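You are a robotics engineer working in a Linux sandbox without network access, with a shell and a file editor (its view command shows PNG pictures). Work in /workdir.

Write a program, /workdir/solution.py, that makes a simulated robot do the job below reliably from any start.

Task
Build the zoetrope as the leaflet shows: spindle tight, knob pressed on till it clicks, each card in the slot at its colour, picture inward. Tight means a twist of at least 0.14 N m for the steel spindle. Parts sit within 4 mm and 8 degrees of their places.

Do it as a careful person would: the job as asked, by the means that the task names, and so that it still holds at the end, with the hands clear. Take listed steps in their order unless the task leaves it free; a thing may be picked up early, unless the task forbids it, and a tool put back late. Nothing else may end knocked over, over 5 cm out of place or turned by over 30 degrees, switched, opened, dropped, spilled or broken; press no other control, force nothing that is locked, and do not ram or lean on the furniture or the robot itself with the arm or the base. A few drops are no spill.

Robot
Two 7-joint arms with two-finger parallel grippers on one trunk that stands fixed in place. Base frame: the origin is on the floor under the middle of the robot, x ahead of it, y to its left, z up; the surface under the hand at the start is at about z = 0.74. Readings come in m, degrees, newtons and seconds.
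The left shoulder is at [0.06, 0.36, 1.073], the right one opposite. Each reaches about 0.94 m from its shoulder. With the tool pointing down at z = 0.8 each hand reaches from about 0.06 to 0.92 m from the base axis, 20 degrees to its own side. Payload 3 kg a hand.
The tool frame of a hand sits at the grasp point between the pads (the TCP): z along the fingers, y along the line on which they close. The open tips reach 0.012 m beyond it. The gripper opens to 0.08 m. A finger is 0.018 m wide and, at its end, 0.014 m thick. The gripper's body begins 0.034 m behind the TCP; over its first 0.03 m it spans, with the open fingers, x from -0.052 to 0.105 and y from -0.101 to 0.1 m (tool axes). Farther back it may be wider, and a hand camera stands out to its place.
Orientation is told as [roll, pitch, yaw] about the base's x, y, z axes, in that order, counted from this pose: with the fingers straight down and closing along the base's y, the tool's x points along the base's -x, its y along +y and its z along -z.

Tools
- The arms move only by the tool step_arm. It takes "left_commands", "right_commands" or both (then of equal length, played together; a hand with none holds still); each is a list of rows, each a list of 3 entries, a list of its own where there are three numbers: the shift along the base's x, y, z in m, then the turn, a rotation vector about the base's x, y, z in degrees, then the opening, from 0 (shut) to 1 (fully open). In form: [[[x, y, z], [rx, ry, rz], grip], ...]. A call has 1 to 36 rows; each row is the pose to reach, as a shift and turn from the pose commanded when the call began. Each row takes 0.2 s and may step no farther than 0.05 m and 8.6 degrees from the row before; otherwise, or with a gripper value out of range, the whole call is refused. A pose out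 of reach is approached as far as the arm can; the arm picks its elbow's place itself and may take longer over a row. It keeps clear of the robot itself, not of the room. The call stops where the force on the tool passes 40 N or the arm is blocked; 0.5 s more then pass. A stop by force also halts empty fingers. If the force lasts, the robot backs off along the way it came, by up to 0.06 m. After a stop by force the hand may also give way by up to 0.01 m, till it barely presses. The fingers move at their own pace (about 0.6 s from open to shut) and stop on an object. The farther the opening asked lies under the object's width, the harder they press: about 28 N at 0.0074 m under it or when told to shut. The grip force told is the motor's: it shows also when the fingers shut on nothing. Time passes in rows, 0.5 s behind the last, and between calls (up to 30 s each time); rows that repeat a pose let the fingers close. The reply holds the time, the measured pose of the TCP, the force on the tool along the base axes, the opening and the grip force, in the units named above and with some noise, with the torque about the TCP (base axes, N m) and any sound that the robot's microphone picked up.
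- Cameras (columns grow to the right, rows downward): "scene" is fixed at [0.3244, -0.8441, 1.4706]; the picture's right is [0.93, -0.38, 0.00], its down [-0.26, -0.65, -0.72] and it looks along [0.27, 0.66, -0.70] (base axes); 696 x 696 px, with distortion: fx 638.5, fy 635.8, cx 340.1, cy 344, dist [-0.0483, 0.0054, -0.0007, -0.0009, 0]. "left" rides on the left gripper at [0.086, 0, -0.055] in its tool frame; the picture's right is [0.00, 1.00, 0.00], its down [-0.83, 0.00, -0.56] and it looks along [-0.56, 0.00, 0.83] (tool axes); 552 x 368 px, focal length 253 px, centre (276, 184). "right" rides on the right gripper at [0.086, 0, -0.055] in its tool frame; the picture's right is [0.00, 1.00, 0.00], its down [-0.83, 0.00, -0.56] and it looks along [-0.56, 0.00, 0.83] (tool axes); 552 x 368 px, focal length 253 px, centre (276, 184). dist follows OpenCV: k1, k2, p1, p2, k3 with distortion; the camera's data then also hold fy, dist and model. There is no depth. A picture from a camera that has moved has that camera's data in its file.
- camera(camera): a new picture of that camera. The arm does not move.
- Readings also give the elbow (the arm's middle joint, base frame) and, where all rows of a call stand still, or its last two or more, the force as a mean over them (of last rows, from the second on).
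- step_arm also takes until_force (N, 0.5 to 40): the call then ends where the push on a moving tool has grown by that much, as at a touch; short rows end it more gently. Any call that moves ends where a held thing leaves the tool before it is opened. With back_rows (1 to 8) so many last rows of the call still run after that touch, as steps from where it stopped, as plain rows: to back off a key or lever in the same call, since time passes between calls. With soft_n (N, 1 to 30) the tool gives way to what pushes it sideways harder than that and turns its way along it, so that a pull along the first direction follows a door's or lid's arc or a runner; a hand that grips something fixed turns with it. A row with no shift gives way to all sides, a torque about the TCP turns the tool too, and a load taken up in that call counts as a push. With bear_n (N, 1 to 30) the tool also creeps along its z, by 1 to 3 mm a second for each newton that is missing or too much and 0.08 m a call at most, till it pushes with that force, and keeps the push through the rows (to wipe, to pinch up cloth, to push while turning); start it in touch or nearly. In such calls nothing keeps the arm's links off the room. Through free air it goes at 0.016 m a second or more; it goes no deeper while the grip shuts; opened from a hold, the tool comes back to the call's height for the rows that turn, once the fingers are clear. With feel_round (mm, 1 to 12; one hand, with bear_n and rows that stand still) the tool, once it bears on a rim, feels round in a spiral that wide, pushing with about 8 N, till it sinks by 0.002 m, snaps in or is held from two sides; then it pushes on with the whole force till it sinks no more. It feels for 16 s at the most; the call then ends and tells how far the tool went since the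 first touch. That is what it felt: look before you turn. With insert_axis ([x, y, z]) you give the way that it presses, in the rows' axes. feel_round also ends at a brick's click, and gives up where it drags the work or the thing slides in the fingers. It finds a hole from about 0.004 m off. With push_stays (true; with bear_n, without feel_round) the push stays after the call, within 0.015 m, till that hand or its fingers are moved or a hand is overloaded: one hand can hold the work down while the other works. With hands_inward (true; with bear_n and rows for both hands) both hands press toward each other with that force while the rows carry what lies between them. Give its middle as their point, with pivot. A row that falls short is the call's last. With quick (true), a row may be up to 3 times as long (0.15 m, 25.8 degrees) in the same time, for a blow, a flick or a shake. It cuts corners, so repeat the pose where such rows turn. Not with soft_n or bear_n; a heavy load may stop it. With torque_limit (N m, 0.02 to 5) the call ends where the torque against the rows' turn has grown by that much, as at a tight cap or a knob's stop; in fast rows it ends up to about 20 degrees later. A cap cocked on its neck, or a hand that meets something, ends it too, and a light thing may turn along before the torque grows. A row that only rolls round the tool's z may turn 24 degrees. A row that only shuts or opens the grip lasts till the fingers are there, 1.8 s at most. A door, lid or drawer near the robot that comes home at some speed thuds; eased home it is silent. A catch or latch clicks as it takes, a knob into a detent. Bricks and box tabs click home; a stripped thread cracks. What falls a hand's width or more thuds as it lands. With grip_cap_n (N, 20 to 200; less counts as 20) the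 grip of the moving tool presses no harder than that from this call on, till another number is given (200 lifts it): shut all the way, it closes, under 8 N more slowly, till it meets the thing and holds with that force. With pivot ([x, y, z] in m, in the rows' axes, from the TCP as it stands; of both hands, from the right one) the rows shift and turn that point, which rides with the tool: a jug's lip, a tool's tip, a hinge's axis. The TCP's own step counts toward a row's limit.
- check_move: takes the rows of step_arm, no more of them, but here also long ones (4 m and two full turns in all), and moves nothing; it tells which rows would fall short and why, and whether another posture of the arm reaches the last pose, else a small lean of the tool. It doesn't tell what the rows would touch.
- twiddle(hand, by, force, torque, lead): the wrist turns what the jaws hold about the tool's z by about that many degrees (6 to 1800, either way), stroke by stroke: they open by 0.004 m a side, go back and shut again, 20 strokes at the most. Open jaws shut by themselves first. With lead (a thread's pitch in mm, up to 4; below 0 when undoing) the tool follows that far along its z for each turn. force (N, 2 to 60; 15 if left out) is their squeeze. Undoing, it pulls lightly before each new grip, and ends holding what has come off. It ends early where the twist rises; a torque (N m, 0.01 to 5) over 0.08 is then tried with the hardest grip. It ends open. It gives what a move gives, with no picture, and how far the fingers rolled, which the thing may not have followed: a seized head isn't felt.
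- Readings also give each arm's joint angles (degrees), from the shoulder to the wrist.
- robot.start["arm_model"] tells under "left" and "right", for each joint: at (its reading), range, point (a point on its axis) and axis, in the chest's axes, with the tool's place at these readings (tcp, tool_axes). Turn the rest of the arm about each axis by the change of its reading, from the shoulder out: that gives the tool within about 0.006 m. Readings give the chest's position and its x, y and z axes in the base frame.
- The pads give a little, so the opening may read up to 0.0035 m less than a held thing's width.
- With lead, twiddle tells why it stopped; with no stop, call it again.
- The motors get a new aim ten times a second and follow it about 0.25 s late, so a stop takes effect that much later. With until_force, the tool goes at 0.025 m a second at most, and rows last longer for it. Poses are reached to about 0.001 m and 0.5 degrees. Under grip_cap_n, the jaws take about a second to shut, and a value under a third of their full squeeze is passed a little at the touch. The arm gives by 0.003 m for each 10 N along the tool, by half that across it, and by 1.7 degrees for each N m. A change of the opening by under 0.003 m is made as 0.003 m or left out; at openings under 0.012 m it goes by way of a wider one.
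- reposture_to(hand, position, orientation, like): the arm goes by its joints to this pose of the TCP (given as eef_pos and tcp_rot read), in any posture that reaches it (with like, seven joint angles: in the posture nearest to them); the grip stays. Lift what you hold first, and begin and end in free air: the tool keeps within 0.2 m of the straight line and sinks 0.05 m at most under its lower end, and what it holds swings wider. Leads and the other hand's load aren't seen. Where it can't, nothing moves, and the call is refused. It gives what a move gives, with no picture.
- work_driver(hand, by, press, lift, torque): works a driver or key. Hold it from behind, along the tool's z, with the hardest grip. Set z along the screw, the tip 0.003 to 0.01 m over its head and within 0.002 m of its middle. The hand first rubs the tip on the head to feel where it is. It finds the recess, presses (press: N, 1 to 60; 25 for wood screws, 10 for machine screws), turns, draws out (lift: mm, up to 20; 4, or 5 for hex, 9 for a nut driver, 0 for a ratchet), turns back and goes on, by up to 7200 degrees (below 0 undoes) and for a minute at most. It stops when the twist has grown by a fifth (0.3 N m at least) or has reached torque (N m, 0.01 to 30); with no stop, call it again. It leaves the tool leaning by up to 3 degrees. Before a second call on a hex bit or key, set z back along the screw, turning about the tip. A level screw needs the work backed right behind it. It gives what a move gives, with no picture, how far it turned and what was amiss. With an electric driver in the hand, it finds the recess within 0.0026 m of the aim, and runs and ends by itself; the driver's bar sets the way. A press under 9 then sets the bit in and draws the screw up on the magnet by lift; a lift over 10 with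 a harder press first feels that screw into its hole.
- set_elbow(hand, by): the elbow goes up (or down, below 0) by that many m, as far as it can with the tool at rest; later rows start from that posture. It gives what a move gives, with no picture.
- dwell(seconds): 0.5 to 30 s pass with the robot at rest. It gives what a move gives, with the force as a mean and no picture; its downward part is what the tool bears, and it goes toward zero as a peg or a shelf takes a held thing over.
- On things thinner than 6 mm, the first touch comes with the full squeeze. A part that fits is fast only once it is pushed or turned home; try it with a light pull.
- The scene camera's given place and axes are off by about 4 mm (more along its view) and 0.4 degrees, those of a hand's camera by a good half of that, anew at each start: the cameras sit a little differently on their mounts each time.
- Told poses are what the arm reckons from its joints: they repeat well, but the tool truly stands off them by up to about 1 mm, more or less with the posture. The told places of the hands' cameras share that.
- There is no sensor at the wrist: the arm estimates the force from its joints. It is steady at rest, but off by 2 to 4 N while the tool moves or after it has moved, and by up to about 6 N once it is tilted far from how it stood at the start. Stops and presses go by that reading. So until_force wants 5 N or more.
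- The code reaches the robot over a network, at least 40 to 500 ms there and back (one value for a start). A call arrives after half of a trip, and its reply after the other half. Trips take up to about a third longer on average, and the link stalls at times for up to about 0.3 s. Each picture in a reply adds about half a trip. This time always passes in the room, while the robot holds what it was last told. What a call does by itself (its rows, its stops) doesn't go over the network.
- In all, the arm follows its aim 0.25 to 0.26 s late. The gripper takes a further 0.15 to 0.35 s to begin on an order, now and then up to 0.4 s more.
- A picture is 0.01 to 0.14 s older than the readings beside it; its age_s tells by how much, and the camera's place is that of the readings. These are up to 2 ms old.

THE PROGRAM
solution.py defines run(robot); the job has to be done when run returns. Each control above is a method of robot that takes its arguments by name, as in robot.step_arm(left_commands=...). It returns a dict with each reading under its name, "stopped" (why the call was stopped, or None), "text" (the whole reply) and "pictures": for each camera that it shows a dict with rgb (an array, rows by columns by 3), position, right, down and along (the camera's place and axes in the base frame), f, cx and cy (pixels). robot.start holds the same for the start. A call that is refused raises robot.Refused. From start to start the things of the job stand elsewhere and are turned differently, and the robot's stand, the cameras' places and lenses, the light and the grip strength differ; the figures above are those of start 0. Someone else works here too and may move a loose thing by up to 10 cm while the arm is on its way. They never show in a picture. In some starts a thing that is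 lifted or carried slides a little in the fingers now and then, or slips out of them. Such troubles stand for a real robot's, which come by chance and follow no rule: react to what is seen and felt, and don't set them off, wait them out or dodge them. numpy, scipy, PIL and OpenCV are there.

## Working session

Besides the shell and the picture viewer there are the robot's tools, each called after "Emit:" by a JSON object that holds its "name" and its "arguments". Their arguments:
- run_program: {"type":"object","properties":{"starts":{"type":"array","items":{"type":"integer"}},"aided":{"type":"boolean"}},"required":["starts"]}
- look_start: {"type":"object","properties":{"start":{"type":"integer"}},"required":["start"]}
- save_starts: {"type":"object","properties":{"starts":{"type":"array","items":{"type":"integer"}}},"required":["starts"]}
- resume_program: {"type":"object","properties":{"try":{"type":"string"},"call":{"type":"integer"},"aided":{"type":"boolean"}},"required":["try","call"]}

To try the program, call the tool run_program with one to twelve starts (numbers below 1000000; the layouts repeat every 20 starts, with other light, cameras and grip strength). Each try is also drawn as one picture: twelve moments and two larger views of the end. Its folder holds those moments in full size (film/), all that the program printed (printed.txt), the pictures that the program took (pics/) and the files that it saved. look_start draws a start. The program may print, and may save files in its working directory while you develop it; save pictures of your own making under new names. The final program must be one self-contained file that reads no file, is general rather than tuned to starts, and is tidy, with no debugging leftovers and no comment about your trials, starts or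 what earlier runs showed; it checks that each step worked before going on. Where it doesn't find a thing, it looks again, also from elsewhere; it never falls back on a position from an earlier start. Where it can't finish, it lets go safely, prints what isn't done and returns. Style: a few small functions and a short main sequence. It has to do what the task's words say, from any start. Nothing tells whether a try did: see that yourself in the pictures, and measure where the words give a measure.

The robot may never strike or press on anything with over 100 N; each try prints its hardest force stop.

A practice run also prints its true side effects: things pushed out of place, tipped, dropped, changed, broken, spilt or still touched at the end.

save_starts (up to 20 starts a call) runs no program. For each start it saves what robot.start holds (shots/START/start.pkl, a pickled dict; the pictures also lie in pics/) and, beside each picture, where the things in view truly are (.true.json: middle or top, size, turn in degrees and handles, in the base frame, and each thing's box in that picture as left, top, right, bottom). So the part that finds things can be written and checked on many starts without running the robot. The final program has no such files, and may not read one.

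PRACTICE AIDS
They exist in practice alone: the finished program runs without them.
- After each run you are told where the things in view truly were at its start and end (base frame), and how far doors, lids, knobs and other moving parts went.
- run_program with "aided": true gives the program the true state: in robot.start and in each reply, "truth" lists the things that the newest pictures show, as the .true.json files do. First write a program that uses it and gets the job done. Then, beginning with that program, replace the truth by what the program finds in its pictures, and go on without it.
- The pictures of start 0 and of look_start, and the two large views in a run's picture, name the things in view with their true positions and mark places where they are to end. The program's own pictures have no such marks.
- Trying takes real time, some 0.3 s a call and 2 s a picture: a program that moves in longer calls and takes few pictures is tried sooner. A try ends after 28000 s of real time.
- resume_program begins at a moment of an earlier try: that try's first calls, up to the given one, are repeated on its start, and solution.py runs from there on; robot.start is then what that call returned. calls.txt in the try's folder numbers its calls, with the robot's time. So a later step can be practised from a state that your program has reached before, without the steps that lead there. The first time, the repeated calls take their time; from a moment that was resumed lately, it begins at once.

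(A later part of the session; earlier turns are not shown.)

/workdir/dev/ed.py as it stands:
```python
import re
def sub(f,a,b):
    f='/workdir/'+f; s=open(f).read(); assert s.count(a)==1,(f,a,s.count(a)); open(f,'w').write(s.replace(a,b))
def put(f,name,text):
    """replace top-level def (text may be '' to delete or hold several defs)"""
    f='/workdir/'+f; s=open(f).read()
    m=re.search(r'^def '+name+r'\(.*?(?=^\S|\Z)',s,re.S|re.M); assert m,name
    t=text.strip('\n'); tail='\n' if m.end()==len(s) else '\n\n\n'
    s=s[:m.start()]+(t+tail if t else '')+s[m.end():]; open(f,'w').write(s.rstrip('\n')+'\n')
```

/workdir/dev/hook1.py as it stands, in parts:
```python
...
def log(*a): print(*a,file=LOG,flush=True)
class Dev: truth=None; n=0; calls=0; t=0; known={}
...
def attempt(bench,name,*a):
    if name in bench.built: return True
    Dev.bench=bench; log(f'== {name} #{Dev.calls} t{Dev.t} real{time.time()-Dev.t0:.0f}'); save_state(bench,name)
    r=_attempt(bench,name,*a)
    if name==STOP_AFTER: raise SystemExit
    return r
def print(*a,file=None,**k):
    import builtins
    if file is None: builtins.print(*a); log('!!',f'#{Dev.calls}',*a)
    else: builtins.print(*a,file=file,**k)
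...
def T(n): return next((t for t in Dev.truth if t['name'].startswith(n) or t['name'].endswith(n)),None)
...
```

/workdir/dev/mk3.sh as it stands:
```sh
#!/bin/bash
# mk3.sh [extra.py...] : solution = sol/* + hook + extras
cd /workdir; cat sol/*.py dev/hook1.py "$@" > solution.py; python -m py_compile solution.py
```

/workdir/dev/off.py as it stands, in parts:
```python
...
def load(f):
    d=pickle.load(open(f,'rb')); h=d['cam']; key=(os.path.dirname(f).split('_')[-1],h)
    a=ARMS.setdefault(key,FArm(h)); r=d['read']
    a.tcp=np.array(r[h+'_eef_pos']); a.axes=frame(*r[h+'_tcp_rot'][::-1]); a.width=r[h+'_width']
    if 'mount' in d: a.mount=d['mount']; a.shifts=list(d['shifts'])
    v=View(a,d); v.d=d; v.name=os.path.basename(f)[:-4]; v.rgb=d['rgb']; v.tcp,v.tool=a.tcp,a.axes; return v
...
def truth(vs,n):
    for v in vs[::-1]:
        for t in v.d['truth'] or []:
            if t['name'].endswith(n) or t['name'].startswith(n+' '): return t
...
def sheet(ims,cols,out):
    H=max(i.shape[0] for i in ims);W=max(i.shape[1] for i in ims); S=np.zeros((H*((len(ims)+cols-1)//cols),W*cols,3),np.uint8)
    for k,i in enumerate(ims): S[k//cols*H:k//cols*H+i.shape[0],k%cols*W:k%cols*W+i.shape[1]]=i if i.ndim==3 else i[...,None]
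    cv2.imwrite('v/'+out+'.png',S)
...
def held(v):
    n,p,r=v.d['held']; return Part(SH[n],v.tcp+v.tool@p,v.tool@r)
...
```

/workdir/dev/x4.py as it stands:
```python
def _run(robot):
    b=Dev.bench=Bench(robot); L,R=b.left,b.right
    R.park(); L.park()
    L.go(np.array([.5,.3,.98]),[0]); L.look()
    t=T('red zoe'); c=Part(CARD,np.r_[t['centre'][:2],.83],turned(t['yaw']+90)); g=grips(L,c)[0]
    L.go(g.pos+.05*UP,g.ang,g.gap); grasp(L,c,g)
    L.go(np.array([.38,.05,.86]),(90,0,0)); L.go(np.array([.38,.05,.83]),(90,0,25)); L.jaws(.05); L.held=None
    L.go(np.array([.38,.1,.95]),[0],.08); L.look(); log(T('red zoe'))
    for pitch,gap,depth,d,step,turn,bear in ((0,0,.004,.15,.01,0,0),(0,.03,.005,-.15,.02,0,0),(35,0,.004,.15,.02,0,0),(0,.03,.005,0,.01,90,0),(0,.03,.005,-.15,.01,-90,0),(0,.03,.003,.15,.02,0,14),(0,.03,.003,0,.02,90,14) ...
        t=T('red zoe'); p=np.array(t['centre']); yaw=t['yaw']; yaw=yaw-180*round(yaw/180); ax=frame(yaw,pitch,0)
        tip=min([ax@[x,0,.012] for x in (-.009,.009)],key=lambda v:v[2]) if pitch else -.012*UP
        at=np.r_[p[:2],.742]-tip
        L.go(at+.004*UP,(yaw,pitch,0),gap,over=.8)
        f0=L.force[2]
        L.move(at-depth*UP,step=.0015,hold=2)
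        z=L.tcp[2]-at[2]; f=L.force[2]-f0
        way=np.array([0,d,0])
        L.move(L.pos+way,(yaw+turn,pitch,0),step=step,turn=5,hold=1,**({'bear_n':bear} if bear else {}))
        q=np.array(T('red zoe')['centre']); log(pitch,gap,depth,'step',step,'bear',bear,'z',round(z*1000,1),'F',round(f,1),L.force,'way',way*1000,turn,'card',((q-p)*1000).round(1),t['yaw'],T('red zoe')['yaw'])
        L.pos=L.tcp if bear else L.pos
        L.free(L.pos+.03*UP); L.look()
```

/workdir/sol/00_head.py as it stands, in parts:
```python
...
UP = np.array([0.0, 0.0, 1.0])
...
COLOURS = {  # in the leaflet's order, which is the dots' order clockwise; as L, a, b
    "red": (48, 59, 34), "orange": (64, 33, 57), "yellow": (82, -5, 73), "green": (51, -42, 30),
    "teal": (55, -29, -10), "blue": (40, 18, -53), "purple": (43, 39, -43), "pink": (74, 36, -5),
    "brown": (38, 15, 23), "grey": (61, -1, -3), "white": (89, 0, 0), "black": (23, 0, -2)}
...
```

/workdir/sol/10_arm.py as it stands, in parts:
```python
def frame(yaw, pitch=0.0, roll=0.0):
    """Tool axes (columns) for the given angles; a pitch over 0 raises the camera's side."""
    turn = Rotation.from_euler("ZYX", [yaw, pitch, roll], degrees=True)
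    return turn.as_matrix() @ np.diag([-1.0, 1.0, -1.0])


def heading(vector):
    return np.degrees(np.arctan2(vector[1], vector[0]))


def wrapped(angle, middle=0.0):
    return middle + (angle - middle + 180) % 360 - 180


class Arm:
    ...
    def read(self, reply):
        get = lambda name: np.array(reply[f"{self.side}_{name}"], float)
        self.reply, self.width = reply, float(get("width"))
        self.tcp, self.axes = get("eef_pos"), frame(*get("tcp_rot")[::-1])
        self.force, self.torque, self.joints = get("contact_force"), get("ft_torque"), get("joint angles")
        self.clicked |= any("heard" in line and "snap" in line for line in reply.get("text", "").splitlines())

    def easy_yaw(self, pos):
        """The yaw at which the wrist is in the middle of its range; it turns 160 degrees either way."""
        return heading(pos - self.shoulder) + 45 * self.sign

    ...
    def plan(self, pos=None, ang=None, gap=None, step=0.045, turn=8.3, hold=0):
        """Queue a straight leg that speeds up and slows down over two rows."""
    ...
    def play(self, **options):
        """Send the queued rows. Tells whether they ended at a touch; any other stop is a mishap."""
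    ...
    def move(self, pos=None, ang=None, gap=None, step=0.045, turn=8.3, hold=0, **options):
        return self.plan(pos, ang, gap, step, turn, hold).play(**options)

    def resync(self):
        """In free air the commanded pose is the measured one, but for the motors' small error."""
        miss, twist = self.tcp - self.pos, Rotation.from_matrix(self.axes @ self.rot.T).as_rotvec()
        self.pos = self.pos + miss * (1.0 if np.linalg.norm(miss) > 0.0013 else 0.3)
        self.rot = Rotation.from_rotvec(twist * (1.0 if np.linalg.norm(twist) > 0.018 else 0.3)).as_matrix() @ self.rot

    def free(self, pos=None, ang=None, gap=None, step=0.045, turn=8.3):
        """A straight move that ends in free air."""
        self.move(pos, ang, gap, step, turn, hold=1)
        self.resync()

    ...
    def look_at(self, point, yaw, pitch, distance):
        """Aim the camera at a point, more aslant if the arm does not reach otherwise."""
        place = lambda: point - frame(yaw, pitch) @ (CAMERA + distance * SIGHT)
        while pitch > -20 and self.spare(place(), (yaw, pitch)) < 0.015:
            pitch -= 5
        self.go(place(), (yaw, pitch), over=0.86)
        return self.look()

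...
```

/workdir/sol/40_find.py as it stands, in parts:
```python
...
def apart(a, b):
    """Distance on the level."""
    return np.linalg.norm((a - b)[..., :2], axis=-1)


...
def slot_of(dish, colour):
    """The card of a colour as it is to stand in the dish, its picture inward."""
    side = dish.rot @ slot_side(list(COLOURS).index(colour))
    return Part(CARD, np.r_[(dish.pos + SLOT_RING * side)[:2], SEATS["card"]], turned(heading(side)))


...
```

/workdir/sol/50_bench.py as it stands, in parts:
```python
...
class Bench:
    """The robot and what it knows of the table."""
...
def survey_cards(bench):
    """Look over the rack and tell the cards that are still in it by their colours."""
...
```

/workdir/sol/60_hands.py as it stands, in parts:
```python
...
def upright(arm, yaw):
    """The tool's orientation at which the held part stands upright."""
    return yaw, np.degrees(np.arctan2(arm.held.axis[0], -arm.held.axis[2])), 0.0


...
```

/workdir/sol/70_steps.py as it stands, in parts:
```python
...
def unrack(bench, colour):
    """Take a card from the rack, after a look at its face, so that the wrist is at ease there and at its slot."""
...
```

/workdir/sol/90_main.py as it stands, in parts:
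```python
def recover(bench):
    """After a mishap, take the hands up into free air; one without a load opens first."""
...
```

Emit:
{"name": "run_program", "arguments": {"starts": [1,9,4], "aided": true}}

```text
start 1: the program crashed; ended at 58 s after 29 calls; force stops 1, the hardest at 40 N; side effects: zoetrope red is still touched; picture: runs/035_start1/film.png
truly, at the start (base frame, m): zoetrope foot middle [0.659, -0.01, 0.757], turned -41.0 degrees; brass bearing ring middle [0.525, -0.258, 0.763], turned -75.0 degrees; red zoetrope card middle [0.516, 0.434, 0.788], turned -89.0 degrees; orange zoetrope card middle [0.585, 0.291, 0.788], turned -89.0 degrees; yellow zoetrope card middle [0.715, 0.366, 0.788], turned -89.0 degrees; green zoetrope card middle [0.582, 0.435, 0.788], turned -89.0 degrees; teal zoetrope card middle [0.651, 0.293, 0.788], turned -89.0 degrees; blue zoetrope card middle [0.517, 0.362, 0.788], turned -89.0 degrees; purple zoetrope card middle [0.648, 0.437, 0.788], turned -89.0 degrees; pink zoetrope card middle [0.717, 0.294, 0.788], turned -89.0 degrees; brown zoetrope card middle [0.583, 0.363, 0.788], turned -89.0 degrees; grey zoetrope card middle [0.714, 0.438, 0.788], turned -89.0 degrees; white zoetrope card middle [0.519, 0.29, 0.788], turned -89.0 degrees; black zoetrope card middle [0.649, 0.365, 0.788], turned -89.0 degrees; slotted zoetrope dish middle [0.657, -0.335, 0.773], turned 0.0 degrees; steel spindle middle [0.526, -0.148, 0.751], turned -24.0 degrees
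truly, at the end (base frame, m): zoetrope foot middle [0.659, -0.01, 0.757], turned -41.0 degrees; brass bearing ring middle [0.525, -0.258, 0.763], turned -75.0 degrees; red zoetrope card middle [0.39, 0.125, 0.741], turned 91.0 degrees; white zoetrope card middle [0.518, 0.29, 0.788], turned -89.0 degrees; slotted zoetrope dish middle [0.657, -0.335, 0.773], turned 0.0 degrees; steel spindle middle [0.526, -0.148, 0.751], turned -24.0 degrees; spindle knob middle [0.535, -0.397, 0.767], turned -87.0 degrees; zoetrope card board middle [0.623, 0.364, 0.749], turned -89.0 degrees; zoetrope parts board middle [0.643, -0.321, 0.749], turned -87.0 degrees
Traceback (most recent call last):
  File "solution.py", line 1485, in run
    try: _run(Dev.robot)
         ~~~~^^^^^^^^^^^
  File "solution.py", line 1506, in _run
    L.move(L.pos+way,(yaw+turn,pitch,0),step=step,turn=5,hold=1,**({'bear_n':bear} if bear else {}))
    ~~~~~~^^^^^^^^^^^^^^^^^^^^^^^^^^^^^^^^^^^^^^^^^^^^^^^^^^^^^^^^^^^^^^^^^^^^^^^^^^^^^^^^^^^^^^^^^^
  File "solution.py", line 126, in move
    return self.plan(pos, ang, gap, step, turn, hold).play(**options)
           ~~~~~~~~~~~~~~~~~~~~~~~~~~~~~~~~~~~~~~~~~~~~~~~^^^^^^^^^^^
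  File "solution.py", line 116, in play
    raise Mishap(f"the {self.side} arm " + (stopped or "does not reach"))
<run_path>.Mishap: the left arm stopped in row 7 (left hand): the force on the tool passed its limit at 40 N (the readings are from after the stop); the commanded pose is now the measured one

start 9: the program crashed; ended at 69 s after 29 calls; force stops 1, the hardest at 40 N; side effects: zoetrope red is still touched; picture: runs/035_start9/film.png
truly, at the start (base frame, m): zoetrope foot middle [0.644, 0.07, 0.757], turned -85.0 degrees; brass bearing ring middle [0.721, -0.144, 0.763], turned 94.0 degrees; red zoetrope card middle [0.51, 0.435, 0.788], turned -81.0 degrees; orange zoetrope card middle [0.596, 0.303, 0.788], turned -81.0 degrees; yellow zoetrope card middle [0.716, 0.394, 0.788], turned -81.0 degrees; green zoetrope card middle [0.575, 0.445, 0.788], turned -81.0 degrees; teal zoetrope card middle [0.662, 0.313, 0.788], turned -81.0 degrees; blue zoetrope card middle [0.52, 0.364, 0.788], turned -81.0 degrees; purple zoetrope card middle [0.64, 0.455, 0.788], turned -81.0 degrees; pink zoetrope card middle [0.727, 0.323, 0.788], turned -81.0 degrees; brown zoetrope card middle [0.586, 0.374, 0.788], turned -81.0 degrees; grey zoetrope card middle [0.705, 0.465, 0.788], turned -81.0 degrees; white zoetrope card middle [0.531, 0.293, 0.788], turned -81.0 degrees; black zoetrope card middle [0.651, 0.384, 0.788], turned -81.0 degrees; slotted zoetrope dish middle [0.654, -0.259, 0.773], turned -89.0 degrees; steel spindle middle [0.521, -0.106, 0.751], turned -32.0 degrees
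truly, at the end (base frame, m): zoetrope foot middle [0.644, 0.07, 0.757], turned -85.0 degrees; brass bearing ring middle [0.721, -0.144, 0.763], turned 94.0 degrees; red zoetrope card middle [0.39, 0.176, 0.741], turned 92.0 degrees; orange zoetrope card middle [0.596, 0.303, 0.788], turned -81.0 degrees; yellow zoetrope card middle [0.716, 0.394, 0.788], turned -81.0 degrees; green zoetrope card middle [0.575, 0.445, 0.788], turned -81.0 degrees; teal zoetrope card middle [0.662, 0.313, 0.788], turned -81.0 degrees; blue zoetrope card middle [0.52, 0.364, 0.788], turned -81.0 degrees; purple zoetrope card middle [0.64, 0.455, 0.788], turned -81.0 degrees; pink zoetrope card middle [0.727, 0.323, 0.788], turned -81.0 degrees; brown zoetrope card middle [0.586, 0.374, 0.788], turned -81.0 degrees; grey zoetrope card middle [0.705, 0.465, 0.788], turned -81.0 degrees; white zoetrope card middle [0.531, 0.293, 0.788], turned -81.0 degrees; black zoetrope card middle [0.651, 0.384, 0.788], turned -81.0 degrees; slotted zoetrope dish middle [0.654, -0.259, 0.773], turned -89.0 degrees; steel spindle middle [0.521, -0.106, 0.751], turned -32.0 degrees
Traceback (most recent call last):
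  File "solution.py", line 1485, in run
    try: _run(Dev.robot)
         ~~~~^^^^^^^^^^^
  File "solution.py", line 1506, in _run
    L.move(L.pos+way,(yaw+turn,pitch,0),step=step,turn=5,hold=1,**({'bear_n':bear} if bear else {}))
    ~~~~~~^^^^^^^^^^^^^^^^^^^^^^^^^^^^^^^^^^^^^^^^^^^^^^^^^^^^^^^^^^^^^^^^^^^^^^^^^^^^^^^^^^^^^^^^^^
  File "solution.py", line 126, in move
    return self.plan(pos, ang, gap, step, turn, hold).play(**options)
           ~~~~~~~~~~~~~~~~~~~~~~~~~~~~~~~~~~~~~~~~~~~~~~~^^^^^^^^^^^
  File "solution.py", line 116, in play
    raise Mishap(f"the {self.side} arm " + (stopped or "does not reach"))
<run_path>.Mishap: the left arm stopped in row 4 (left hand): the force on the tool passed its limit at 40 N (the readings are from after the stop); the commanded pose is now the measured one

start 4: the program crashed; ended at 61 s after 28 calls; force stops 1, the hardest at 40 N; side effects: zoetrope red is still touched; picture: runs/035_start4/film.png
truly, at the start (base frame, m): zoetrope foot middle [0.651, -0.027, 0.757], turned -175.0 degrees; brass bearing ring middle [0.609, -0.154, 0.752], turned 171.0 degrees; red zoetrope card middle [0.506, 0.355, 0.788], turned -84.0 degrees; orange zoetrope card middle [0.587, 0.219, 0.788], turned -84.0 degrees; yellow zoetrope card middle [0.71, 0.306, 0.788], turned -84.0 degrees; green zoetrope card middle [0.571, 0.362, 0.788], turned -84.0 degrees; teal zoetrope card middle [0.653, 0.227, 0.788], turned -84.0 degrees; blue zoetrope card middle [0.514, 0.283, 0.788], turned -84.0 degrees; purple zoetrope card middle [0.637, 0.37, 0.788], turned -84.0 degrees; pink zoetrope card middle [0.719, 0.234, 0.788], turned -84.0 degrees; brown zoetrope card middle [0.579, 0.291, 0.788], turned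 -84.0 degrees; grey zoetrope card middle [0.702, 0.377, 0.788], turned -84.0 degrees; white zoetrope card middle [0.522, 0.212, 0.788], turned -84.0 degrees; black zoetrope card middle [0.645, 0.298, 0.788], turned -84.0 degrees; slotted zoetrope dish middle [0.693, -0.303, 0.773], turned -106.0 degrees; steel spindle middle [0.541, -0.136, 0.758], turned 90.0 degrees
truly, at the end (base frame, m): zoetrope foot middle [0.651, -0.027, 0.757], turned -175.0 degrees; brass bearing ring middle [0.609, -0.154, 0.752], turned 171.0 degrees; red zoetrope card middle [0.392, 0.162, 0.741], turned 90.0 degrees; orange zoetrope card middle [0.587, 0.219, 0.788], turned -84.0 degrees; yellow zoetrope card middle [0.71, 0.306, 0.788], turned -84.0 degrees; green zoetrope card middle [0.571, 0.362, 0.788], turned -84.0 degrees; teal zoetrope card middle [0.653, 0.227, 0.788], turned -84.0 degrees; blue zoetrope card middle [0.514, 0.283, 0.788], turned -84.0 degrees; purple zoetrope card middle [0.637, 0.37, 0.788], turned -84.0 degrees; pink zoetrope card middle [0.719, 0.234, 0.788], turned -84.0 degrees; brown zoetrope card middle [0.579, 0.291, 0.788], turned -84.0 degrees; grey zoetrope card middle [0.702, 0.377, 0.788], turned -84.0 degrees; white zoetrope card middle [0.522, 0.212, 0.788], turned -84.0 degrees; black zoetrope card middle [0.645, 0.298, 0.788], turned -84.0 degrees; slotted zoetrope dish middle [0.693, -0.303, 0.773], turned -106.0 degrees; steel spindle middle [0.541, -0.136, 0.758], turned 90.0 degrees
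Traceback (most recent call last):
  File "solution.py", line 1485, in run
    try: _run(Dev.robot)
         ~~~~^^^^^^^^^^^
  File "solution.py", line 1506, in _run
    L.move(L.pos+way,(yaw+turn,pitch,0),step=step,turn=5,hold=1,**({'bear_n':bear} if bear else {}))
    ~~~~~~^^^^^^^^^^^^^^^^^^^^^^^^^^^^^^^^^^^^^^^^^^^^^^^^^^^^^^^^^^^^^^^^^^^^^^^^^^^^^^^^^^^^^^^^^^
  File "solution.py", line 126, in move
    return self.plan(pos, ang, gap, step, turn, hold).play(**options)
           ~~~~~~~~~~~~~~~~~~~~~~~~~~~~~~~~~~~~~~~~~~~~~~~^^^^^^^^^^^
  File "solution.py", line 116, in play
    raise Mishap(f"the {self.side} arm " + (stopped or "does not reach"))
<run_path>.Mishap: the left arm stopped in row 5 (left hand): the force on the tool passed its limit at 40 N (the readings are from after the stop); the commanded pose is now the measured one
```

```bash
cd /workdir; for d in runs/035*; do grep -v swing $d/log.txt | cut -c1-220 | head -40; done
```

```text
   #10 p0 shut_on card [0.516 0.434 0.83 ] s0.00 err[ 0. -1. -0.] tilt1 w0.0018 ang[-89.   0.   0.] held[-0.1 -0.  -5.7]
      SLIDE 17 red zoet [ -0.1 -17.9  17.1] tilt 33 z 0.83 jaws _run
{'name': 'red zoetrope card', 'centre': [0.385, 0.05, 0.741], 'size': [0.036, 0.002, 0.084], 'yaw': 90.0, 'tilt': 90, 'foot_top_z': [0.74, 0.742]}
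0 0 0.004 step 0.01 bear 0 z 0.7 F 14.9 [-1.  -7.7 13.9] way [  0. 150.   0.] 0 card [  3. 139.   0.] 90.0 89.0
      STOP 29 stopped in row 7 (left hand): the force on the tool passed its limit at 40 N (the readings are from after the stop); the commanded pose is now the measured one
Traceback (most recent call last):
  File "solution.py", line 1485, in run
    try: _run(Dev.robot)
         ~~~~^^^^^^^^^^^
  File "solution.py", line 1506, in _run
    L.move(L.pos+way,(yaw+turn,pitch,0),step=step,turn=5,hold=1,**({'bear_n':bear} if bear else {}))
    ~~~~~~^^^^^^^^^^^^^^^^^^^^^^^^^^^^^^^^^^^^^^^^^^^^^^^^^^^^^^^^^^^^^^^^^^^^^^^^^^^^^^^^^^^^^^^^^^
  File "solution.py", line 126, in move
    return self.plan(pos, ang, gap, step, turn, hold).play(**options)
           ~~~~~~~~~~~~~~~~~~~~~~~~~~~~~~~~~~~~~~~~~~~~~~~^^^^^^^^^^^
  File "solution.py", line 116, in play
    raise Mishap(f"the {self.side} arm " + (stopped or "does not reach"))
<run_path>.Mishap: the left arm stopped in row 7 (left hand): the force on the tool passed its limit at 40 N (the readings are from after the stop); the commanded pose is now the measured one

   #10 p0 shut_on card [0.506 0.355 0.83 ] s0.00 err[ 0.  0. -0.] tilt0 w0.0017 ang[-84.   0.   0.] held[-0.1 -0.  -5.6]
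      SLIDE 16 red zoet [ -0.4 -16.8  16.6] tilt 35 z 0.83 jaws _run
{'name': 'red zoetrope card', 'centre': [0.388, 0.051, 0.741], 'size': [0.036, 0.002, 0.084], 'yaw': 90.0, 'tilt': 90, 'foot_top_z': [0.74, 0.742]}
0 0 0.004 step 0.01 bear 0 z 0.5 F 10.9 [-2.2 -7.6 13.2] way [  0. 150.   0.] 0 card [  2. 140.   0.] 90.0 90.0
      STOP 28 stopped in row 5 (left hand): the force on the tool passed its limit at 40 N (the readings are from after the stop); the commanded pose is now the measured one
Traceback (most recent call last):
  File "solution.py", line 1485, in run
    try: _run(Dev.robot)
         ~~~~^^^^^^^^^^^
  File "solution.py", line 1506, in _run
    L.move(L.pos+way,(yaw+turn,pitch,0),step=step,turn=5,hold=1,**({'bear_n':bear} if bear else {}))
    ~~~~~~^^^^^^^^^^^^^^^^^^^^^^^^^^^^^^^^^^^^^^^^^^^^^^^^^^^^^^^^^^^^^^^^^^^^^^^^^^^^^^^^^^^^^^^^^^
  File "solution.py", line 126, in move
    return self.plan(pos, ang, gap, step, turn, hold).play(**options)
           ~~~~~~~~~~~~~~~~~~~~~~~~~~~~~~~~~~~~~~~~~~~~~~~^^^^^^^^^^^
  File "solution.py", line 116, in play
    raise Mishap(f"the {self.side} arm " + (stopped or "does not reach"))
<run_path>.Mishap: the left arm stopped in row 5 (left hand): the force on the tool passed its limit at 40 N (the readings are from after the stop); the commanded pose is now the measured one

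   #10 p0 shut_on card [0.51  0.435 0.83 ] s0.00 err[ 0.  0. -0.] tilt0 w0.0019 ang[-81.   0.   0.] held[ 0.6 -0.  -5.7]
      SLIDE 16 red zoet [ -0.2 -16.1  15.7] tilt 35 z 0.8296 jaws _run
{'name': 'red zoetrope card', 'centre': [0.386, 0.05, 0.741], 'size': [0.036, 0.002, 0.084], 'yaw': 90.0, 'tilt': 90, 'foot_top_z': [0.74, 0.742]}
0 0 0.004 step 0.01 bear 0 z 0.2 F 11.8 [ 0.1 -5.3 11.4] way [  0. 150.   0.] 0 card [  3. 138.   0.] 90.0 91.0
      STOP 29 stopped in row 4 (left hand): the force on the tool passed its limit at 40 N (the readings are from after the stop); the commanded pose is now the measured one
Traceback (most recent call last):
  File "solution.py", line 1485, in run
    try: _run(Dev.robot)
         ~~~~^^^^^^^^^^^
  File "solution.py", line 1506, in _run
    L.move(L.pos+way,(yaw+turn,pitch,0),step=step,turn=5,hold=1,**({'bear_n':bear} if bear else {}))
    ~~~~~~^^^^^^^^^^^^^^^^^^^^^^^^^^^^^^^^^^^^^^^^^^^^^^^^^^^^^^^^^^^^^^^^^^^^^^^^^^^^^^^^^^^^^^^^^^
  File "solution.py", line 126, in move
    return self.plan(pos, ang, gap, step, turn, hold).play(**options)
           ~~~~~~~~~~~~~~~~~~~~~~~~~~~~~~~~~~~~~~~~~~~~~~~^^^^^^^^^^^
  File "solution.py", line 116, in play
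    raise Mishap(f"the {self.side} arm " + (stopped or "does not reach"))
<run_path>.Mishap: the left arm stopped in row 4 (left hand): the force on the tool passed its limit at 40 N (the readings are from after the stop); the commanded pose is now the measured one
```

```bash
cd /workdir; python - <<'EOF'
exec(open('dev/ed.py').read())
sub('dev/x4.py',"((0,0,.004,.15,.01,0,0),(0,.03,.005,-.15,.02,0,0),(35,0,.004,.15,.02,0,0),(0,.03,.005,0,.01,90,0),(0,.03,.005,-.15,.01,-90,0),(0,.03,.003,.15,.02,0,14),(0,.03,.003,0,.02,90,14))",
"((0,0.03,.003,.15,.007,0,0),(0,.03,.003,-.15,.007,0,12),(35,0,.003,.15,.007,0,0),(0,.03,.003,0,.007,90,0),(0,.03,.003,-.15,.007,-90,0),(0,.0,.003,.15,.007,60,0),(35,.02,.003,-.1,.007,-60,0),(0,.03,.002,.15,.012,0,10))")
sub('dev/x4.py',"        L.move(L.pos+way,(yaw+turn,pitch,0),step=step,turn=5,hold=1,**({'bear_n':bear} if bear else {}))","""        try: L.move(L.pos+way,(yaw+turn,pitch,0),step=step,turn=4,hold=1,**({'bear_n':bear} if bear else {}))
        except Mishap: pass""")
EOF
dev/mk3.sh dev/x4.py
```

```text
(no output)
```

Emit:
{"name": "run_program", "arguments": {"starts": [1,9], "aided": true}}

```text
start 1: the program ran to its end; ended at 141 s after 63 calls; force stops 0; side effects: none; picture: runs/036_start1/film.png
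truly, at the start (base frame, m): zoetrope foot middle [0.659, -0.01, 0.757], turned -41.0 degrees; brass bearing ring middle [0.525, -0.258, 0.763], turned -75.0 degrees; red zoetrope card middle [0.516, 0.434, 0.788], turned -89.0 degrees; orange zoetrope card middle [0.585, 0.291, 0.788], turned -89.0 degrees; yellow zoetrope card middle [0.715, 0.366, 0.788], turned -89.0 degrees; green zoetrope card middle [0.582, 0.435, 0.788], turned -89.0 degrees; teal zoetrope card middle [0.651, 0.293, 0.788], turned -89.0 degrees; blue zoetrope card middle [0.517, 0.362, 0.788], turned -89.0 degrees; purple zoetrope card middle [0.648, 0.437, 0.788], turned -89.0 degrees; pink zoetrope card middle [0.717, 0.294, 0.788], turned -89.0 degrees; brown zoetrope card middle [0.583, 0.363, 0.788], turned -89.0 degrees; grey zoetrope card middle [0.714, 0.438, 0.788], turned -89.0 degrees; white zoetrope card middle [0.519, 0.29, 0.788], turned -89.0 degrees; black zoetrope card middle [0.649, 0.365, 0.788], turned -89.0 degrees; slotted zoetrope dish middle [0.657, -0.335, 0.773], turned 0.0 degrees; steel spindle middle [0.526, -0.148, 0.751], turned -24.0 degrees
truly, at the end (base frame, m): zoetrope foot middle [0.659, -0.01, 0.757], turned -41.0 degrees; brass bearing ring middle [0.525, -0.258, 0.763], turned -75.0 degrees; red zoetrope card middle [0.412, 0.208, 0.741], turned 30.0 degrees; white zoetrope card middle [0.518, 0.29, 0.788], turned -89.0 degrees; slotted zoetrope dish middle [0.657, -0.335, 0.773], turned 0.0 degrees; steel spindle middle [0.526, -0.148, 0.751], turned -24.0 degrees; spindle knob middle [0.535, -0.397, 0.767], turned -87.0 degrees; zoetrope card board middle [0.623, 0.364, 0.749], turned -89.0 degrees; zoetrope parts board middle [0.643,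 -0.321, 0.749], turned -87.0 degrees

start 9: the program ran to its end; ended at 151 s after 62 calls; force stops 1, the hardest at 40 N; side effects: none; picture: runs/036_start9/film.png
truly, at the start (base frame, m): zoetrope foot middle [0.644, 0.07, 0.757], turned -85.0 degrees; brass bearing ring middle [0.721, -0.144, 0.763], turned 94.0 degrees; red zoetrope card middle [0.51, 0.435, 0.788], turned -81.0 degrees; orange zoetrope card middle [0.596, 0.303, 0.788], turned -81.0 degrees; yellow zoetrope card middle [0.716, 0.394, 0.788], turned -81.0 degrees; green zoetrope card middle [0.575, 0.445, 0.788], turned -81.0 degrees; teal zoetrope card middle [0.662, 0.313, 0.788], turned -81.0 degrees; blue zoetrope card middle [0.52, 0.364, 0.788], turned -81.0 degrees; purple zoetrope card middle [0.64, 0.455, 0.788], turned -81.0 degrees; pink zoetrope card middle [0.727, 0.323, 0.788], turned -81.0 degrees; brown zoetrope card middle [0.586, 0.374, 0.788], turned -81.0 degrees; grey zoetrope card middle [0.705, 0.465, 0.788], turned -81.0 degrees; white zoetrope card middle [0.531, 0.293, 0.788], turned -81.0 degrees; black zoetrope card middle [0.651, 0.384, 0.788], turned -81.0 degrees; slotted zoetrope dish middle [0.654, -0.259, 0.773], turned -89.0 degrees; steel spindle middle [0.521, -0.106, 0.751], turned -32.0 degrees
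truly, at the end (base frame, m): zoetrope foot middle [0.644, 0.07, 0.757], turned -85.0 degrees; brass bearing ring middle [0.721, -0.144, 0.763], turned 94.0 degrees; red zoetrope card middle [0.415, 0.218, 0.741], turned 31.0 degrees; orange zoetrope card middle [0.596, 0.303, 0.788], turned -81.0 degrees; yellow zoetrope card middle [0.716, 0.394, 0.788], turned -81.0 degrees; green zoetrope card middle [0.575, 0.445, 0.788], turned -81.0 degrees; teal zoetrope card middle [0.662, 0.313, 0.788], turned -81.0 degrees; blue zoetrope card middle [0.52, 0.364, 0.788], turned -81.0 degrees; purple zoetrope card middle [0.64, 0.455, 0.788], turned -81.0 degrees; pink zoetrope card middle [0.727, 0.323, 0.788], turned -81.0 degrees; brown zoetrope card middle [0.586, 0.374, 0.788], turned -81.0 degrees; grey zoetrope card middle [0.705, 0.465, 0.788], turned -81.0 degrees; white zoetrope card middle [0.531, 0.293, 0.788], turned -81.0 degrees; black zoetrope card middle [0.651, 0.384, 0.788], turned -81.0 degrees; slotted zoetrope dish middle [0.654, -0.259, 0.773], turned -89.0 degrees; steel spindle middle [0.521, -0.106, 0.751], turned -32.0 degrees
```

```bash
cd /workdir; for d in runs/036*; do grep -v swing $d/log.txt | cut -c1-220 | tail -n +4| head -40; done
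```

```text
0 0.03 0.003 step 0.007 bear 0 z 1.0 F 10.6 [-0.2 -6.6 12.1] way [  0. 150.   0.] 0 card [  3. 137.   0.] 87.0 87.0
0 0.03 0.003 step 0.007 bear 12 z 0.8 F 13.0 [-0.6  1.6 10.9] way [   0. -150.    0.] 0 card [   2. -139.    0.] 87.0 88.0
35 0 0.003 step 0.007 bear 0 z 0.5 F 10.3 [-0.1 -6.4 12. ] way [  0. 150.   0.] 0 card [  2. 139.   0.] 88.0 95.0
0 0.03 0.003 step 0.007 bear 0 z 0.9 F 12.6 [-2.4 -1.8 10.6] way [0 0 0] 90 card [ 1. -5.  0.] 95.0 116.0
0 0.03 0.003 step 0.007 bear 0 z 0.9 F 12.1 [-1.   3.6 14.8] way [   0. -150.    0.] -90 card [   2. -144.    0.] 116.0 31.0
0 0.0 0.003 step 0.007 bear 0 z 0.7 F 11.2 [-1.8 -5.2 12.1] way [  0. 150.   0.] 60 card [  7. 141.   0.] 31.0 83.0
35 0.02 0.003 step 0.007 bear 0 z 0.6 F 13.2 [ 1.1  2.2 14.2] way [   0. -100.    0.] -60 card [  2. -95.   0.] 83.0 28.0
0 0.03 0.002 step 0.012 bear 10 z 0.7 F 10.3 [-1.9 -4.9  9.7] way [  0. 150.   0.] 0 card [  6. 124.   0.] 28.0 30.0
end 140.5 63 175.01354956626892
0 0.03 0.003 step 0.007 bear 0 z 0.2 F 8.6 [ 0.2 -4.3  9.4] way [  0. 150.   0.] 0 card [  2. 135.   0.] 90.0 90.0
0 0.03 0.003 step 0.007 bear 12 z 0.3 F 9.7 [-0.2  5.  12.3] way [   0. -150.    0.] 0 card [   2. -140.    0.] 90.0 90.0
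35 0 0.003 step 0.007 bear 0 z 0.0 F 8.0 [ 1.3 -4.4  8.7] way [  0. 150.   0.] 0 card [  1. 132.   0.] 90.0 90.0
      REACH 38 left row 17 (row 17: joint 7 at its end (1 is at the shoulder); short by 0.0 m and 4.0 degrees) [0.3892, 0.181, 0.7546] [0.3, -0.3, 144.4] [86.8, 31.8, -43.2, 149.6, 74.1, 22.4, 119.5]
      STOP 38 stopped in row 17 (left hand): the force on the tool passed its limit at 40 N (the readings are from after the stop); the commanded pose is now the measured one
0 0.03 0.003 step 0.007 bear 0 z 0.3 F 9.4 [ 0.9 -2.7  4.5] way [0 0 0] 90 card [-2. -1.  0.] 90.0 105.0
0 0.03 0.003 step 0.007 bear 0 z 0.2 F 9.8 [0.2 3.  8.4] way [   0. -150.    0.] -90 card [   8. -139.    0.] 105.0 25.0
0 0.0 0.003 step 0.007 bear 0 z 0.4 F 7.8 [ 0.5 -4.6  8.9] way [  0. 150.   0.] 60 card [  8. 141.   0.] 25.0 73.0
35 0.02 0.003 step 0.007 bear 0 z 0.1 F 10.6 [-1.6  3.2  9.9] way [   0. -100.    0.] -60 card [  3. -87.   0.] 73.0 30.0
0 0.03 0.002 step 0.012 bear 10 z 0.5 F 5.1 [ 0.4 -3.7  8.9] way [  0. 150.   0.] 0 card [  7. 123.   0.] 30.0 31.0
end 150.8 62 192.77575254440308
```

```bash
cd /workdir
ls runs/031_start1/*sweep* | tail -8; cat > dev/t11.py <<'EOF'
exec(open('/workdir/dev/off.py').read())
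fs=sorted(glob.glob('runs/031_start1/p*left_sweep.pkl'))[-4:]
vs=[load(f) for f in fs]
sheet([v.rgb[...,::-1] for v in vs],2,'a')
for n in ('blue zoetrope','grey zoetrope','purple zoetrope'): print(truth(vs,n))
EOF
python dev/t11.py
```

```text
runs/031_start1/p198_left_sweep.pkl
runs/031_start1/p199_left_sweep.pkl
runs/031_start1/p200_left_sweep.pkl
runs/031_start1/p201_left_sweep.pkl
runs/031_start1/p214_left_sweep.pkl
runs/031_start1/p215_left_sweep.pkl
runs/031_start1/p216_left_sweep.pkl
runs/031_start1/p217_left_sweep.pkl
{'name': 'blue zoetrope card', 'centre': [0.587, 0.117, 0.741], 'size': [0.036, 0.002, 0.084], 'yaw': -18.0, 'tilt': 90, 'foot_top_z': [0.74, 0.742]}
{'name': 'grey zoetrope card', 'centre': [0.76, 0.157, 0.741], 'size': [0.036, 0.002, 0.084], 'yaw': -10.0, 'tilt': 90, 'foot_top_z': [0.74, 0.742]}
{'name': 'purple zoetrope card', 'centre': [0.679, 0.08, 0.782], 'size': [0.036, 0.002, 0.084], 'yaw': -6.0, 'tilt': 8, 'foot_top_z': [0.74, 0.823]}
```

View /workdir/v/a.png

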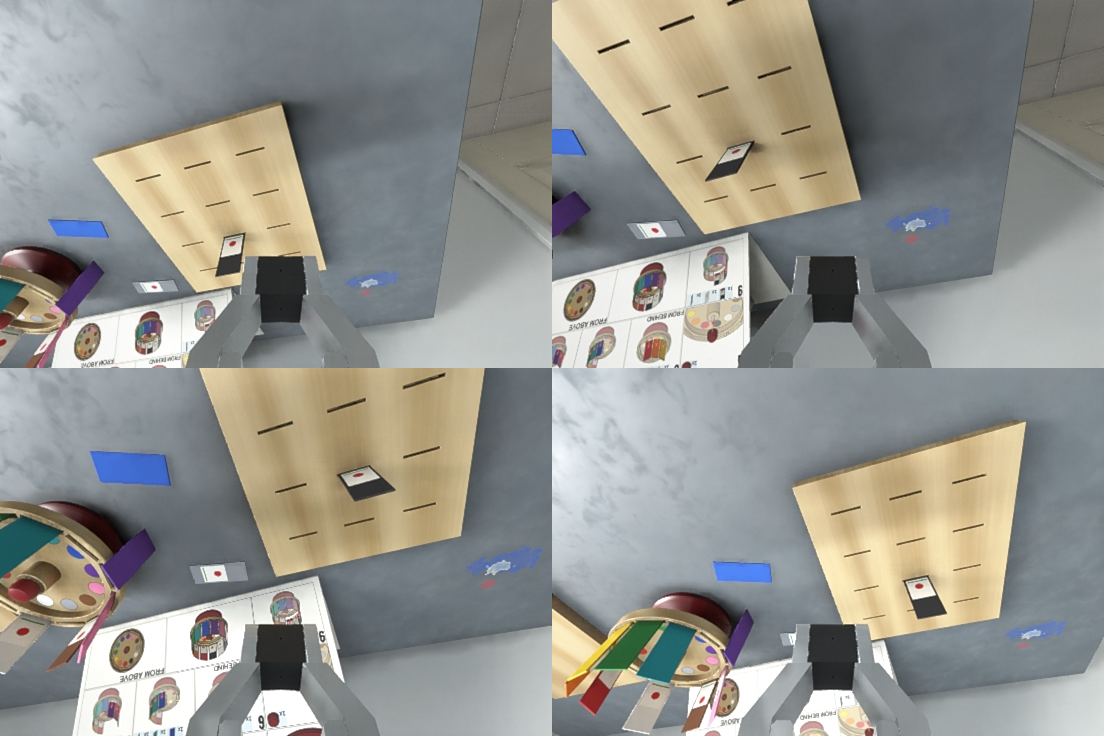

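```bash
cd /workdir; grep -H "== red" runs/03[01]*/log.txt; cat > dev/x5.py <<'EOF'
# practice harness: let cards fall at a random moment of the carry, record landings + search pictures
import random
def let_fall(arm,goal,yaw,share):
    ang=np.array(upright(arm,yaw)); pos=goal-frame(*ang)@arm.held.pos
    arm.plan([*arm.pos[:2],.98]).plan([*pos[:2],.98],ang).plan(pos,hold=1)
    n=len(arm.queue); k=int(2+share*(n-5))
    arm.queue=[(p,a,g if i<k else .013) for i,(p,a,g) in enumerate(arm.queue)][:k+4]
    arm.play(); arm.held=None; arm.resync(); return k,n
def search(b,arm,near):
    return [arm.look_at(np.r_[near[:2],.76],heading(near-arm.shoulder)+side,10,.32) for side in (-50,0,50)]
def _run(robot):
    b=Bench(robot); rnd=random.Random(Dev.start); shares=[(k+rnd.random())/7 for k in range(7)]; rnd.shuffle(shares)
    for i,colour in enumerate(COLOURS):
        if i in (0,2,4,6,8): attempt(b,colour,fit_card,check_card,colour); continue
        try:
            if colour not in b.cards: survey_cards(b)
            unrack(b,colour); arm=b.left; slot=slot_of(b.dish,colour)
            yaw=wrapped(heading(slot.rot[:, 0]) - 90 * np.sign(arm.held.rot[1, 0]), arm.easy_yaw(slot.pos))
            k=let_fall(arm,slot.pos+.035*UP,yaw,shares.pop()); near=arm.tcp; arm.free([*arm.pos[:2],.98],gap=0.0)
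            search(b,arm,near); t=T(colour+' zoe')
            log('DROP',colour,k,'p',Dev.n-3,near,t and (t['centre'],t['yaw'],t['tilt'],t['foot_top_z'],'r',round(apart(np.array(t['centre']),b.foot.pos),3)))
        except (Mishap,KeyError) as e: log('ERR',colour,e); recover(b)
EOF
dev/mk3.sh dev/x5.py
```

```text
runs/030_start15/log.txt:== red #247 t454.3 real668
runs/030_start16/log.txt:== red #248 t491.2 real705
runs/031_start1/log.txt:== red #252 t449.5 real583
runs/031_start10/log.txt:== red #269 t568.0 real669
runs/031_start17/log.txt:== red #372 t786.1 real920
runs/031_start18/log.txt:== red #275 t584.1 real711
runs/031_start19/log.txt:== red #247 t482.4 real576
runs/031_start4/log.txt:== red #277 t544.1 real662
runs/031_start7/log.txt:== red #263 t461.0 real559
runs/031_start9/log.txt:== red #249 t504.8 real631
```

Emit:
{"name": "resume_program", "arguments": {"try": "031_start9", "call": 249, "aided": true}}

```text
start 9: the program ran to its end; ended at 1022 s after 270 calls; force stops 0; side effects: none; picture: runs/037_start9/film.png
truly, at the start (base frame, m): zoetrope foot middle [0.644, 0.07, 0.757], turned -85.0 degrees; brass bearing ring middle [0.721, -0.144, 0.763], turned 94.0 degrees; red zoetrope card middle [0.51, 0.435, 0.788], turned -81.0 degrees; orange zoetrope card middle [0.596, 0.303, 0.788], turned -81.0 degrees; yellow zoetrope card middle [0.716, 0.394, 0.788], turned -81.0 degrees; green zoetrope card middle [0.575, 0.445, 0.788], turned -81.0 degrees; teal zoetrope card middle [0.662, 0.313, 0.788], turned -81.0 degrees; blue zoetrope card middle [0.52, 0.364, 0.788], turned -81.0 degrees; purple zoetrope card middle [0.64, 0.455, 0.788], turned -81.0 degrees; pink zoetrope card middle [0.727, 0.323, 0.788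], turned -81.0 degrees; brown zoetrope card middle [0.586, 0.374, 0.788], turned -81.0 degrees; grey zoetrope card middle [0.705, 0.465, 0.788], turned -81.0 degrees; white zoetrope card middle [0.531, 0.293, 0.788], turned -81.0 degrees; black zoetrope card middle [0.651, 0.384, 0.788], turned -81.0 degrees; slotted zoetrope dish middle [0.654, -0.259, 0.773], turned -89.0 degrees; steel spindle middle [0.521, -0.106, 0.751], turned -32.0 degrees
truly, at the end (base frame, m): zoetrope foot middle [0.643, 0.07, 0.757], turned -86.0 degrees; red zoetrope card middle [0.716, 0.094, 0.845], turned -72.0 degrees; orange zoetrope card middle [0.575, 0.299, 0.759], turned -81.0 degrees; yellow zoetrope card middle [0.705, 0.015, 0.845], turned -132.0 degrees; green zoetrope card middle [0.592, 0.317, 0.762], turned -25.0 degrees; teal zoetrope card middle [0.627, -0.01, 0.845], turned 168.0 degrees; blue zoetrope card middle [0.649, 0.174, 0.741], turned 53.0 degrees; purple zoetrope card middle [0.572, 0.047, 0.845], turned 108.0 degrees; pink zoetrope card middle [0.57, 0.086, 0.845], turned 78.0 degrees; brown zoetrope card middle [0.579, 0.198, 0.743], turned -122.0 degrees; white zoetrope card middle [0.586, 0.29, 0.764], turned -74.0 degrees; black zoetrope card middle [0.722, 0.193, 0.743], turned -156.0 degrees; slotted zoetrope dish middle [0.644, 0.07, 0.813], turned -72.0 degrees; spindle knob middle [0.643, 0.07, 0.838], turned -179.0 degrees; zoetrope leaflet middle [0.928, -0.013, 0.873], turned -89.0 degrees; zoetrope card board middle [0.625, 0.38, 0.749], turned -81.0 degrees
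brown: the brown card is not in its slot
brown: the brown card is not to be found
brown: the brown card is not in its slot
brown: the brown card is not to be found
brown: the brown card is not in its slot
brown: the brown card is not to be found
brown: the brown card is not in its slot
brown: the brown card is not to be found
brown: the brown card is not in its slot
brown: the brown card is not to be found
brown: the brown card is not in its slot
```

Emit:
{"name": "resume_program", "arguments": {"try": "031_start19", "call": 247, "aided": true}}

```text
start 19: the program ran to its end; ended at 836 s after 190 calls; force stops 0; side effects: none; picture: runs/038_start19/film.png
truly, at the start (base frame, m): zoetrope foot middle [0.586, 0.007, 0.757], turned 94.0 degrees; brass bearing ring middle [0.528, -0.361, 0.763], turned 22.0 degrees; red zoetrope card middle [0.546, 0.401, 0.788], turned -91.0 degrees; orange zoetrope card middle [0.61, 0.256, 0.788], turned -91.0 degrees; yellow zoetrope card middle [0.743, 0.326, 0.788], turned -91.0 degrees; green zoetrope card middle [0.612, 0.4, 0.788], turned -91.0 degrees; teal zoetrope card middle [0.676, 0.255, 0.788], turned -91.0 degrees; blue zoetrope card middle [0.545, 0.329, 0.788], turned -91.0 degrees; purple zoetrope card middle [0.678, 0.399, 0.788], turned -91.0 degrees; pink zoetrope card middle [0.742, 0.254, 0.788], turned -91.0 degrees; brown zoetrope card middle [0.611, 0.328, 0.788], turned -91.0 degrees; grey zoetrope card middle [0.744, 0.398, 0.788], turned -91.0 degrees; white zoetrope card middle [0.544, 0.257, 0.788], turned -91.0 degrees; black zoetrope card middle [0.677, 0.327, 0.788], turned -91.0 degrees; slotted zoetrope dish middle [0.668, -0.173, 0.773], turned -2.0 degrees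; steel spindle middle [0.505, -0.22, 0.786], turned -76.0 degrees
truly, at the end (base frame, m): zoetrope foot middle [0.586, 0.009, 0.757], turned 92.0 degrees; red zoetrope card middle [0.665, 0.031, 0.845], turned -75.0 degrees; orange zoetrope card middle [0.558, 0.212, 0.759], turned -74.0 degrees; yellow zoetrope card middle [0.645, -0.049, 0.845], turned -135.0 degrees; green zoetrope card middle [0.605, 0.147, 0.741], turned 25.0 degrees; teal zoetrope card middle [0.565, -0.07, 0.845], turned 165.0 degrees; blue zoetrope card middle [0.605, 0.183, 0.755], turned -165.0 degrees; purple zoetrope card middle [0.507, -0.013, 0.845], turned 105.0 degrees; pink zoetrope card middle [0.699, 0.253, 0.759], turned -90.0 degrees; brown zoetrope card middle [0.531, 0.063, 0.845], turned 45.0 degrees; grey zoetrope card middle [0.579, 0.052, 0.832], turned 14.0 degrees; white zoetrope card middle [0.596, 0.102, 0.782], turned -8.0 degrees; black zoetrope card middle [0.659, 0.114, 0.741], turned 7.0 degrees; slotted zoetrope dish middle [0.586, 0.009, 0.813], turned -75.0 degrees; spindle knob middle [0.586, 0.009, 0.838], turned -162.0 degrees; zoetrope card board middle [0.651, 0.327, 0.749], turned -91.0 degrees
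```

Emit:
{"name": "resume_program", "arguments": {"try": "031_start4", "call": 277, "aided": true}}

```text
start 4: the program ran to its end; ended at 914 s after 206 calls; force stops 0; side effects: none; picture: runs/039_start4/film.png
truly, at the start (base frame, m): zoetrope foot middle [0.651, -0.027, 0.757], turned -175.0 degrees; brass bearing ring middle [0.609, -0.154, 0.752], turned 171.0 degrees; red zoetrope card middle [0.506, 0.355, 0.788], turned -84.0 degrees; orange zoetrope card middle [0.587, 0.219, 0.788], turned -84.0 degrees; yellow zoetrope card middle [0.71, 0.306, 0.788], turned -84.0 degrees; green zoetrope card middle [0.571, 0.362, 0.788], turned -84.0 degrees; teal zoetrope card middle [0.653, 0.227, 0.788], turned -84.0 degrees; blue zoetrope card middle [0.514, 0.283, 0.788], turned -84.0 degrees; purple zoetrope card middle [0.637, 0.37, 0.788], turned -84.0 degrees; pink zoetrope card middle [0.719, 0.234, 0.788], turned -84.0 degrees; brown zoetrope card middle [0.579, 0.291, 0.788], turned -84.0 degrees; grey zoetrope card middle [0.702, 0.377, 0.788], turned -84.0 degrees; white zoetrope card middle [0.522, 0.212, 0.788], turned -84.0 degrees; black zoetrope card middle [0.645, 0.298, 0.788], turned -84.0 degrees; slotted zoetrope dish middle [0.693, -0.303, 0.773], turned -106.0 degrees; steel spindle middle [0.541, -0.136, 0.758], turned 90.0 degrees
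truly, at the end (base frame, m): zoetrope foot middle [0.651, -0.028, 0.757], turned -175.0 degrees; red zoetrope card middle [0.731, -0.006, 0.845], turned -75.0 degrees; orange zoetrope card middle [0.728, -0.037, 0.848], turned -106.0 degrees; yellow zoetrope card middle [0.71, -0.085, 0.845], turned -135.0 degrees; green zoetrope card middle [0.571, 0.356, 0.791], turned -83.0 degrees; teal zoetrope card middle [0.631, -0.107, 0.845], turned 165.0 degrees; blue zoetrope card middle [0.536, 0.282, 0.759], turned -81.0 degrees; purple zoetrope card middle [0.573, -0.05, 0.845], turned 105.0 degrees; pink zoetrope card middle [0.659, 0.141, 0.741], turned -63.0 degrees; brown zoetrope card middle [0.593, 0.03, 0.845], turned 45.0 degrees; grey zoetrope card middle [0.615, 0.147, 0.743], turned -79.0 degrees; white zoetrope card middle [0.584, 0.093, 0.741], turned 79.0 degrees; black zoetrope card middle [0.627, 0.177, 0.759], turned -75.0 degrees; slotted zoetrope dish middle [0.652, -0.028, 0.813], turned -75.0 degrees; spindle knob middle [0.651, -0.028, 0.838], turned -86.0 degrees; zoetrope card board middle [0.619, 0.295, 0.749], turned -84.0 degrees
red: the left arm stopped in row 6 (left hand): the held thing left the tool; the commanded pose is now the measured one
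red: the red card is not in its slot
```

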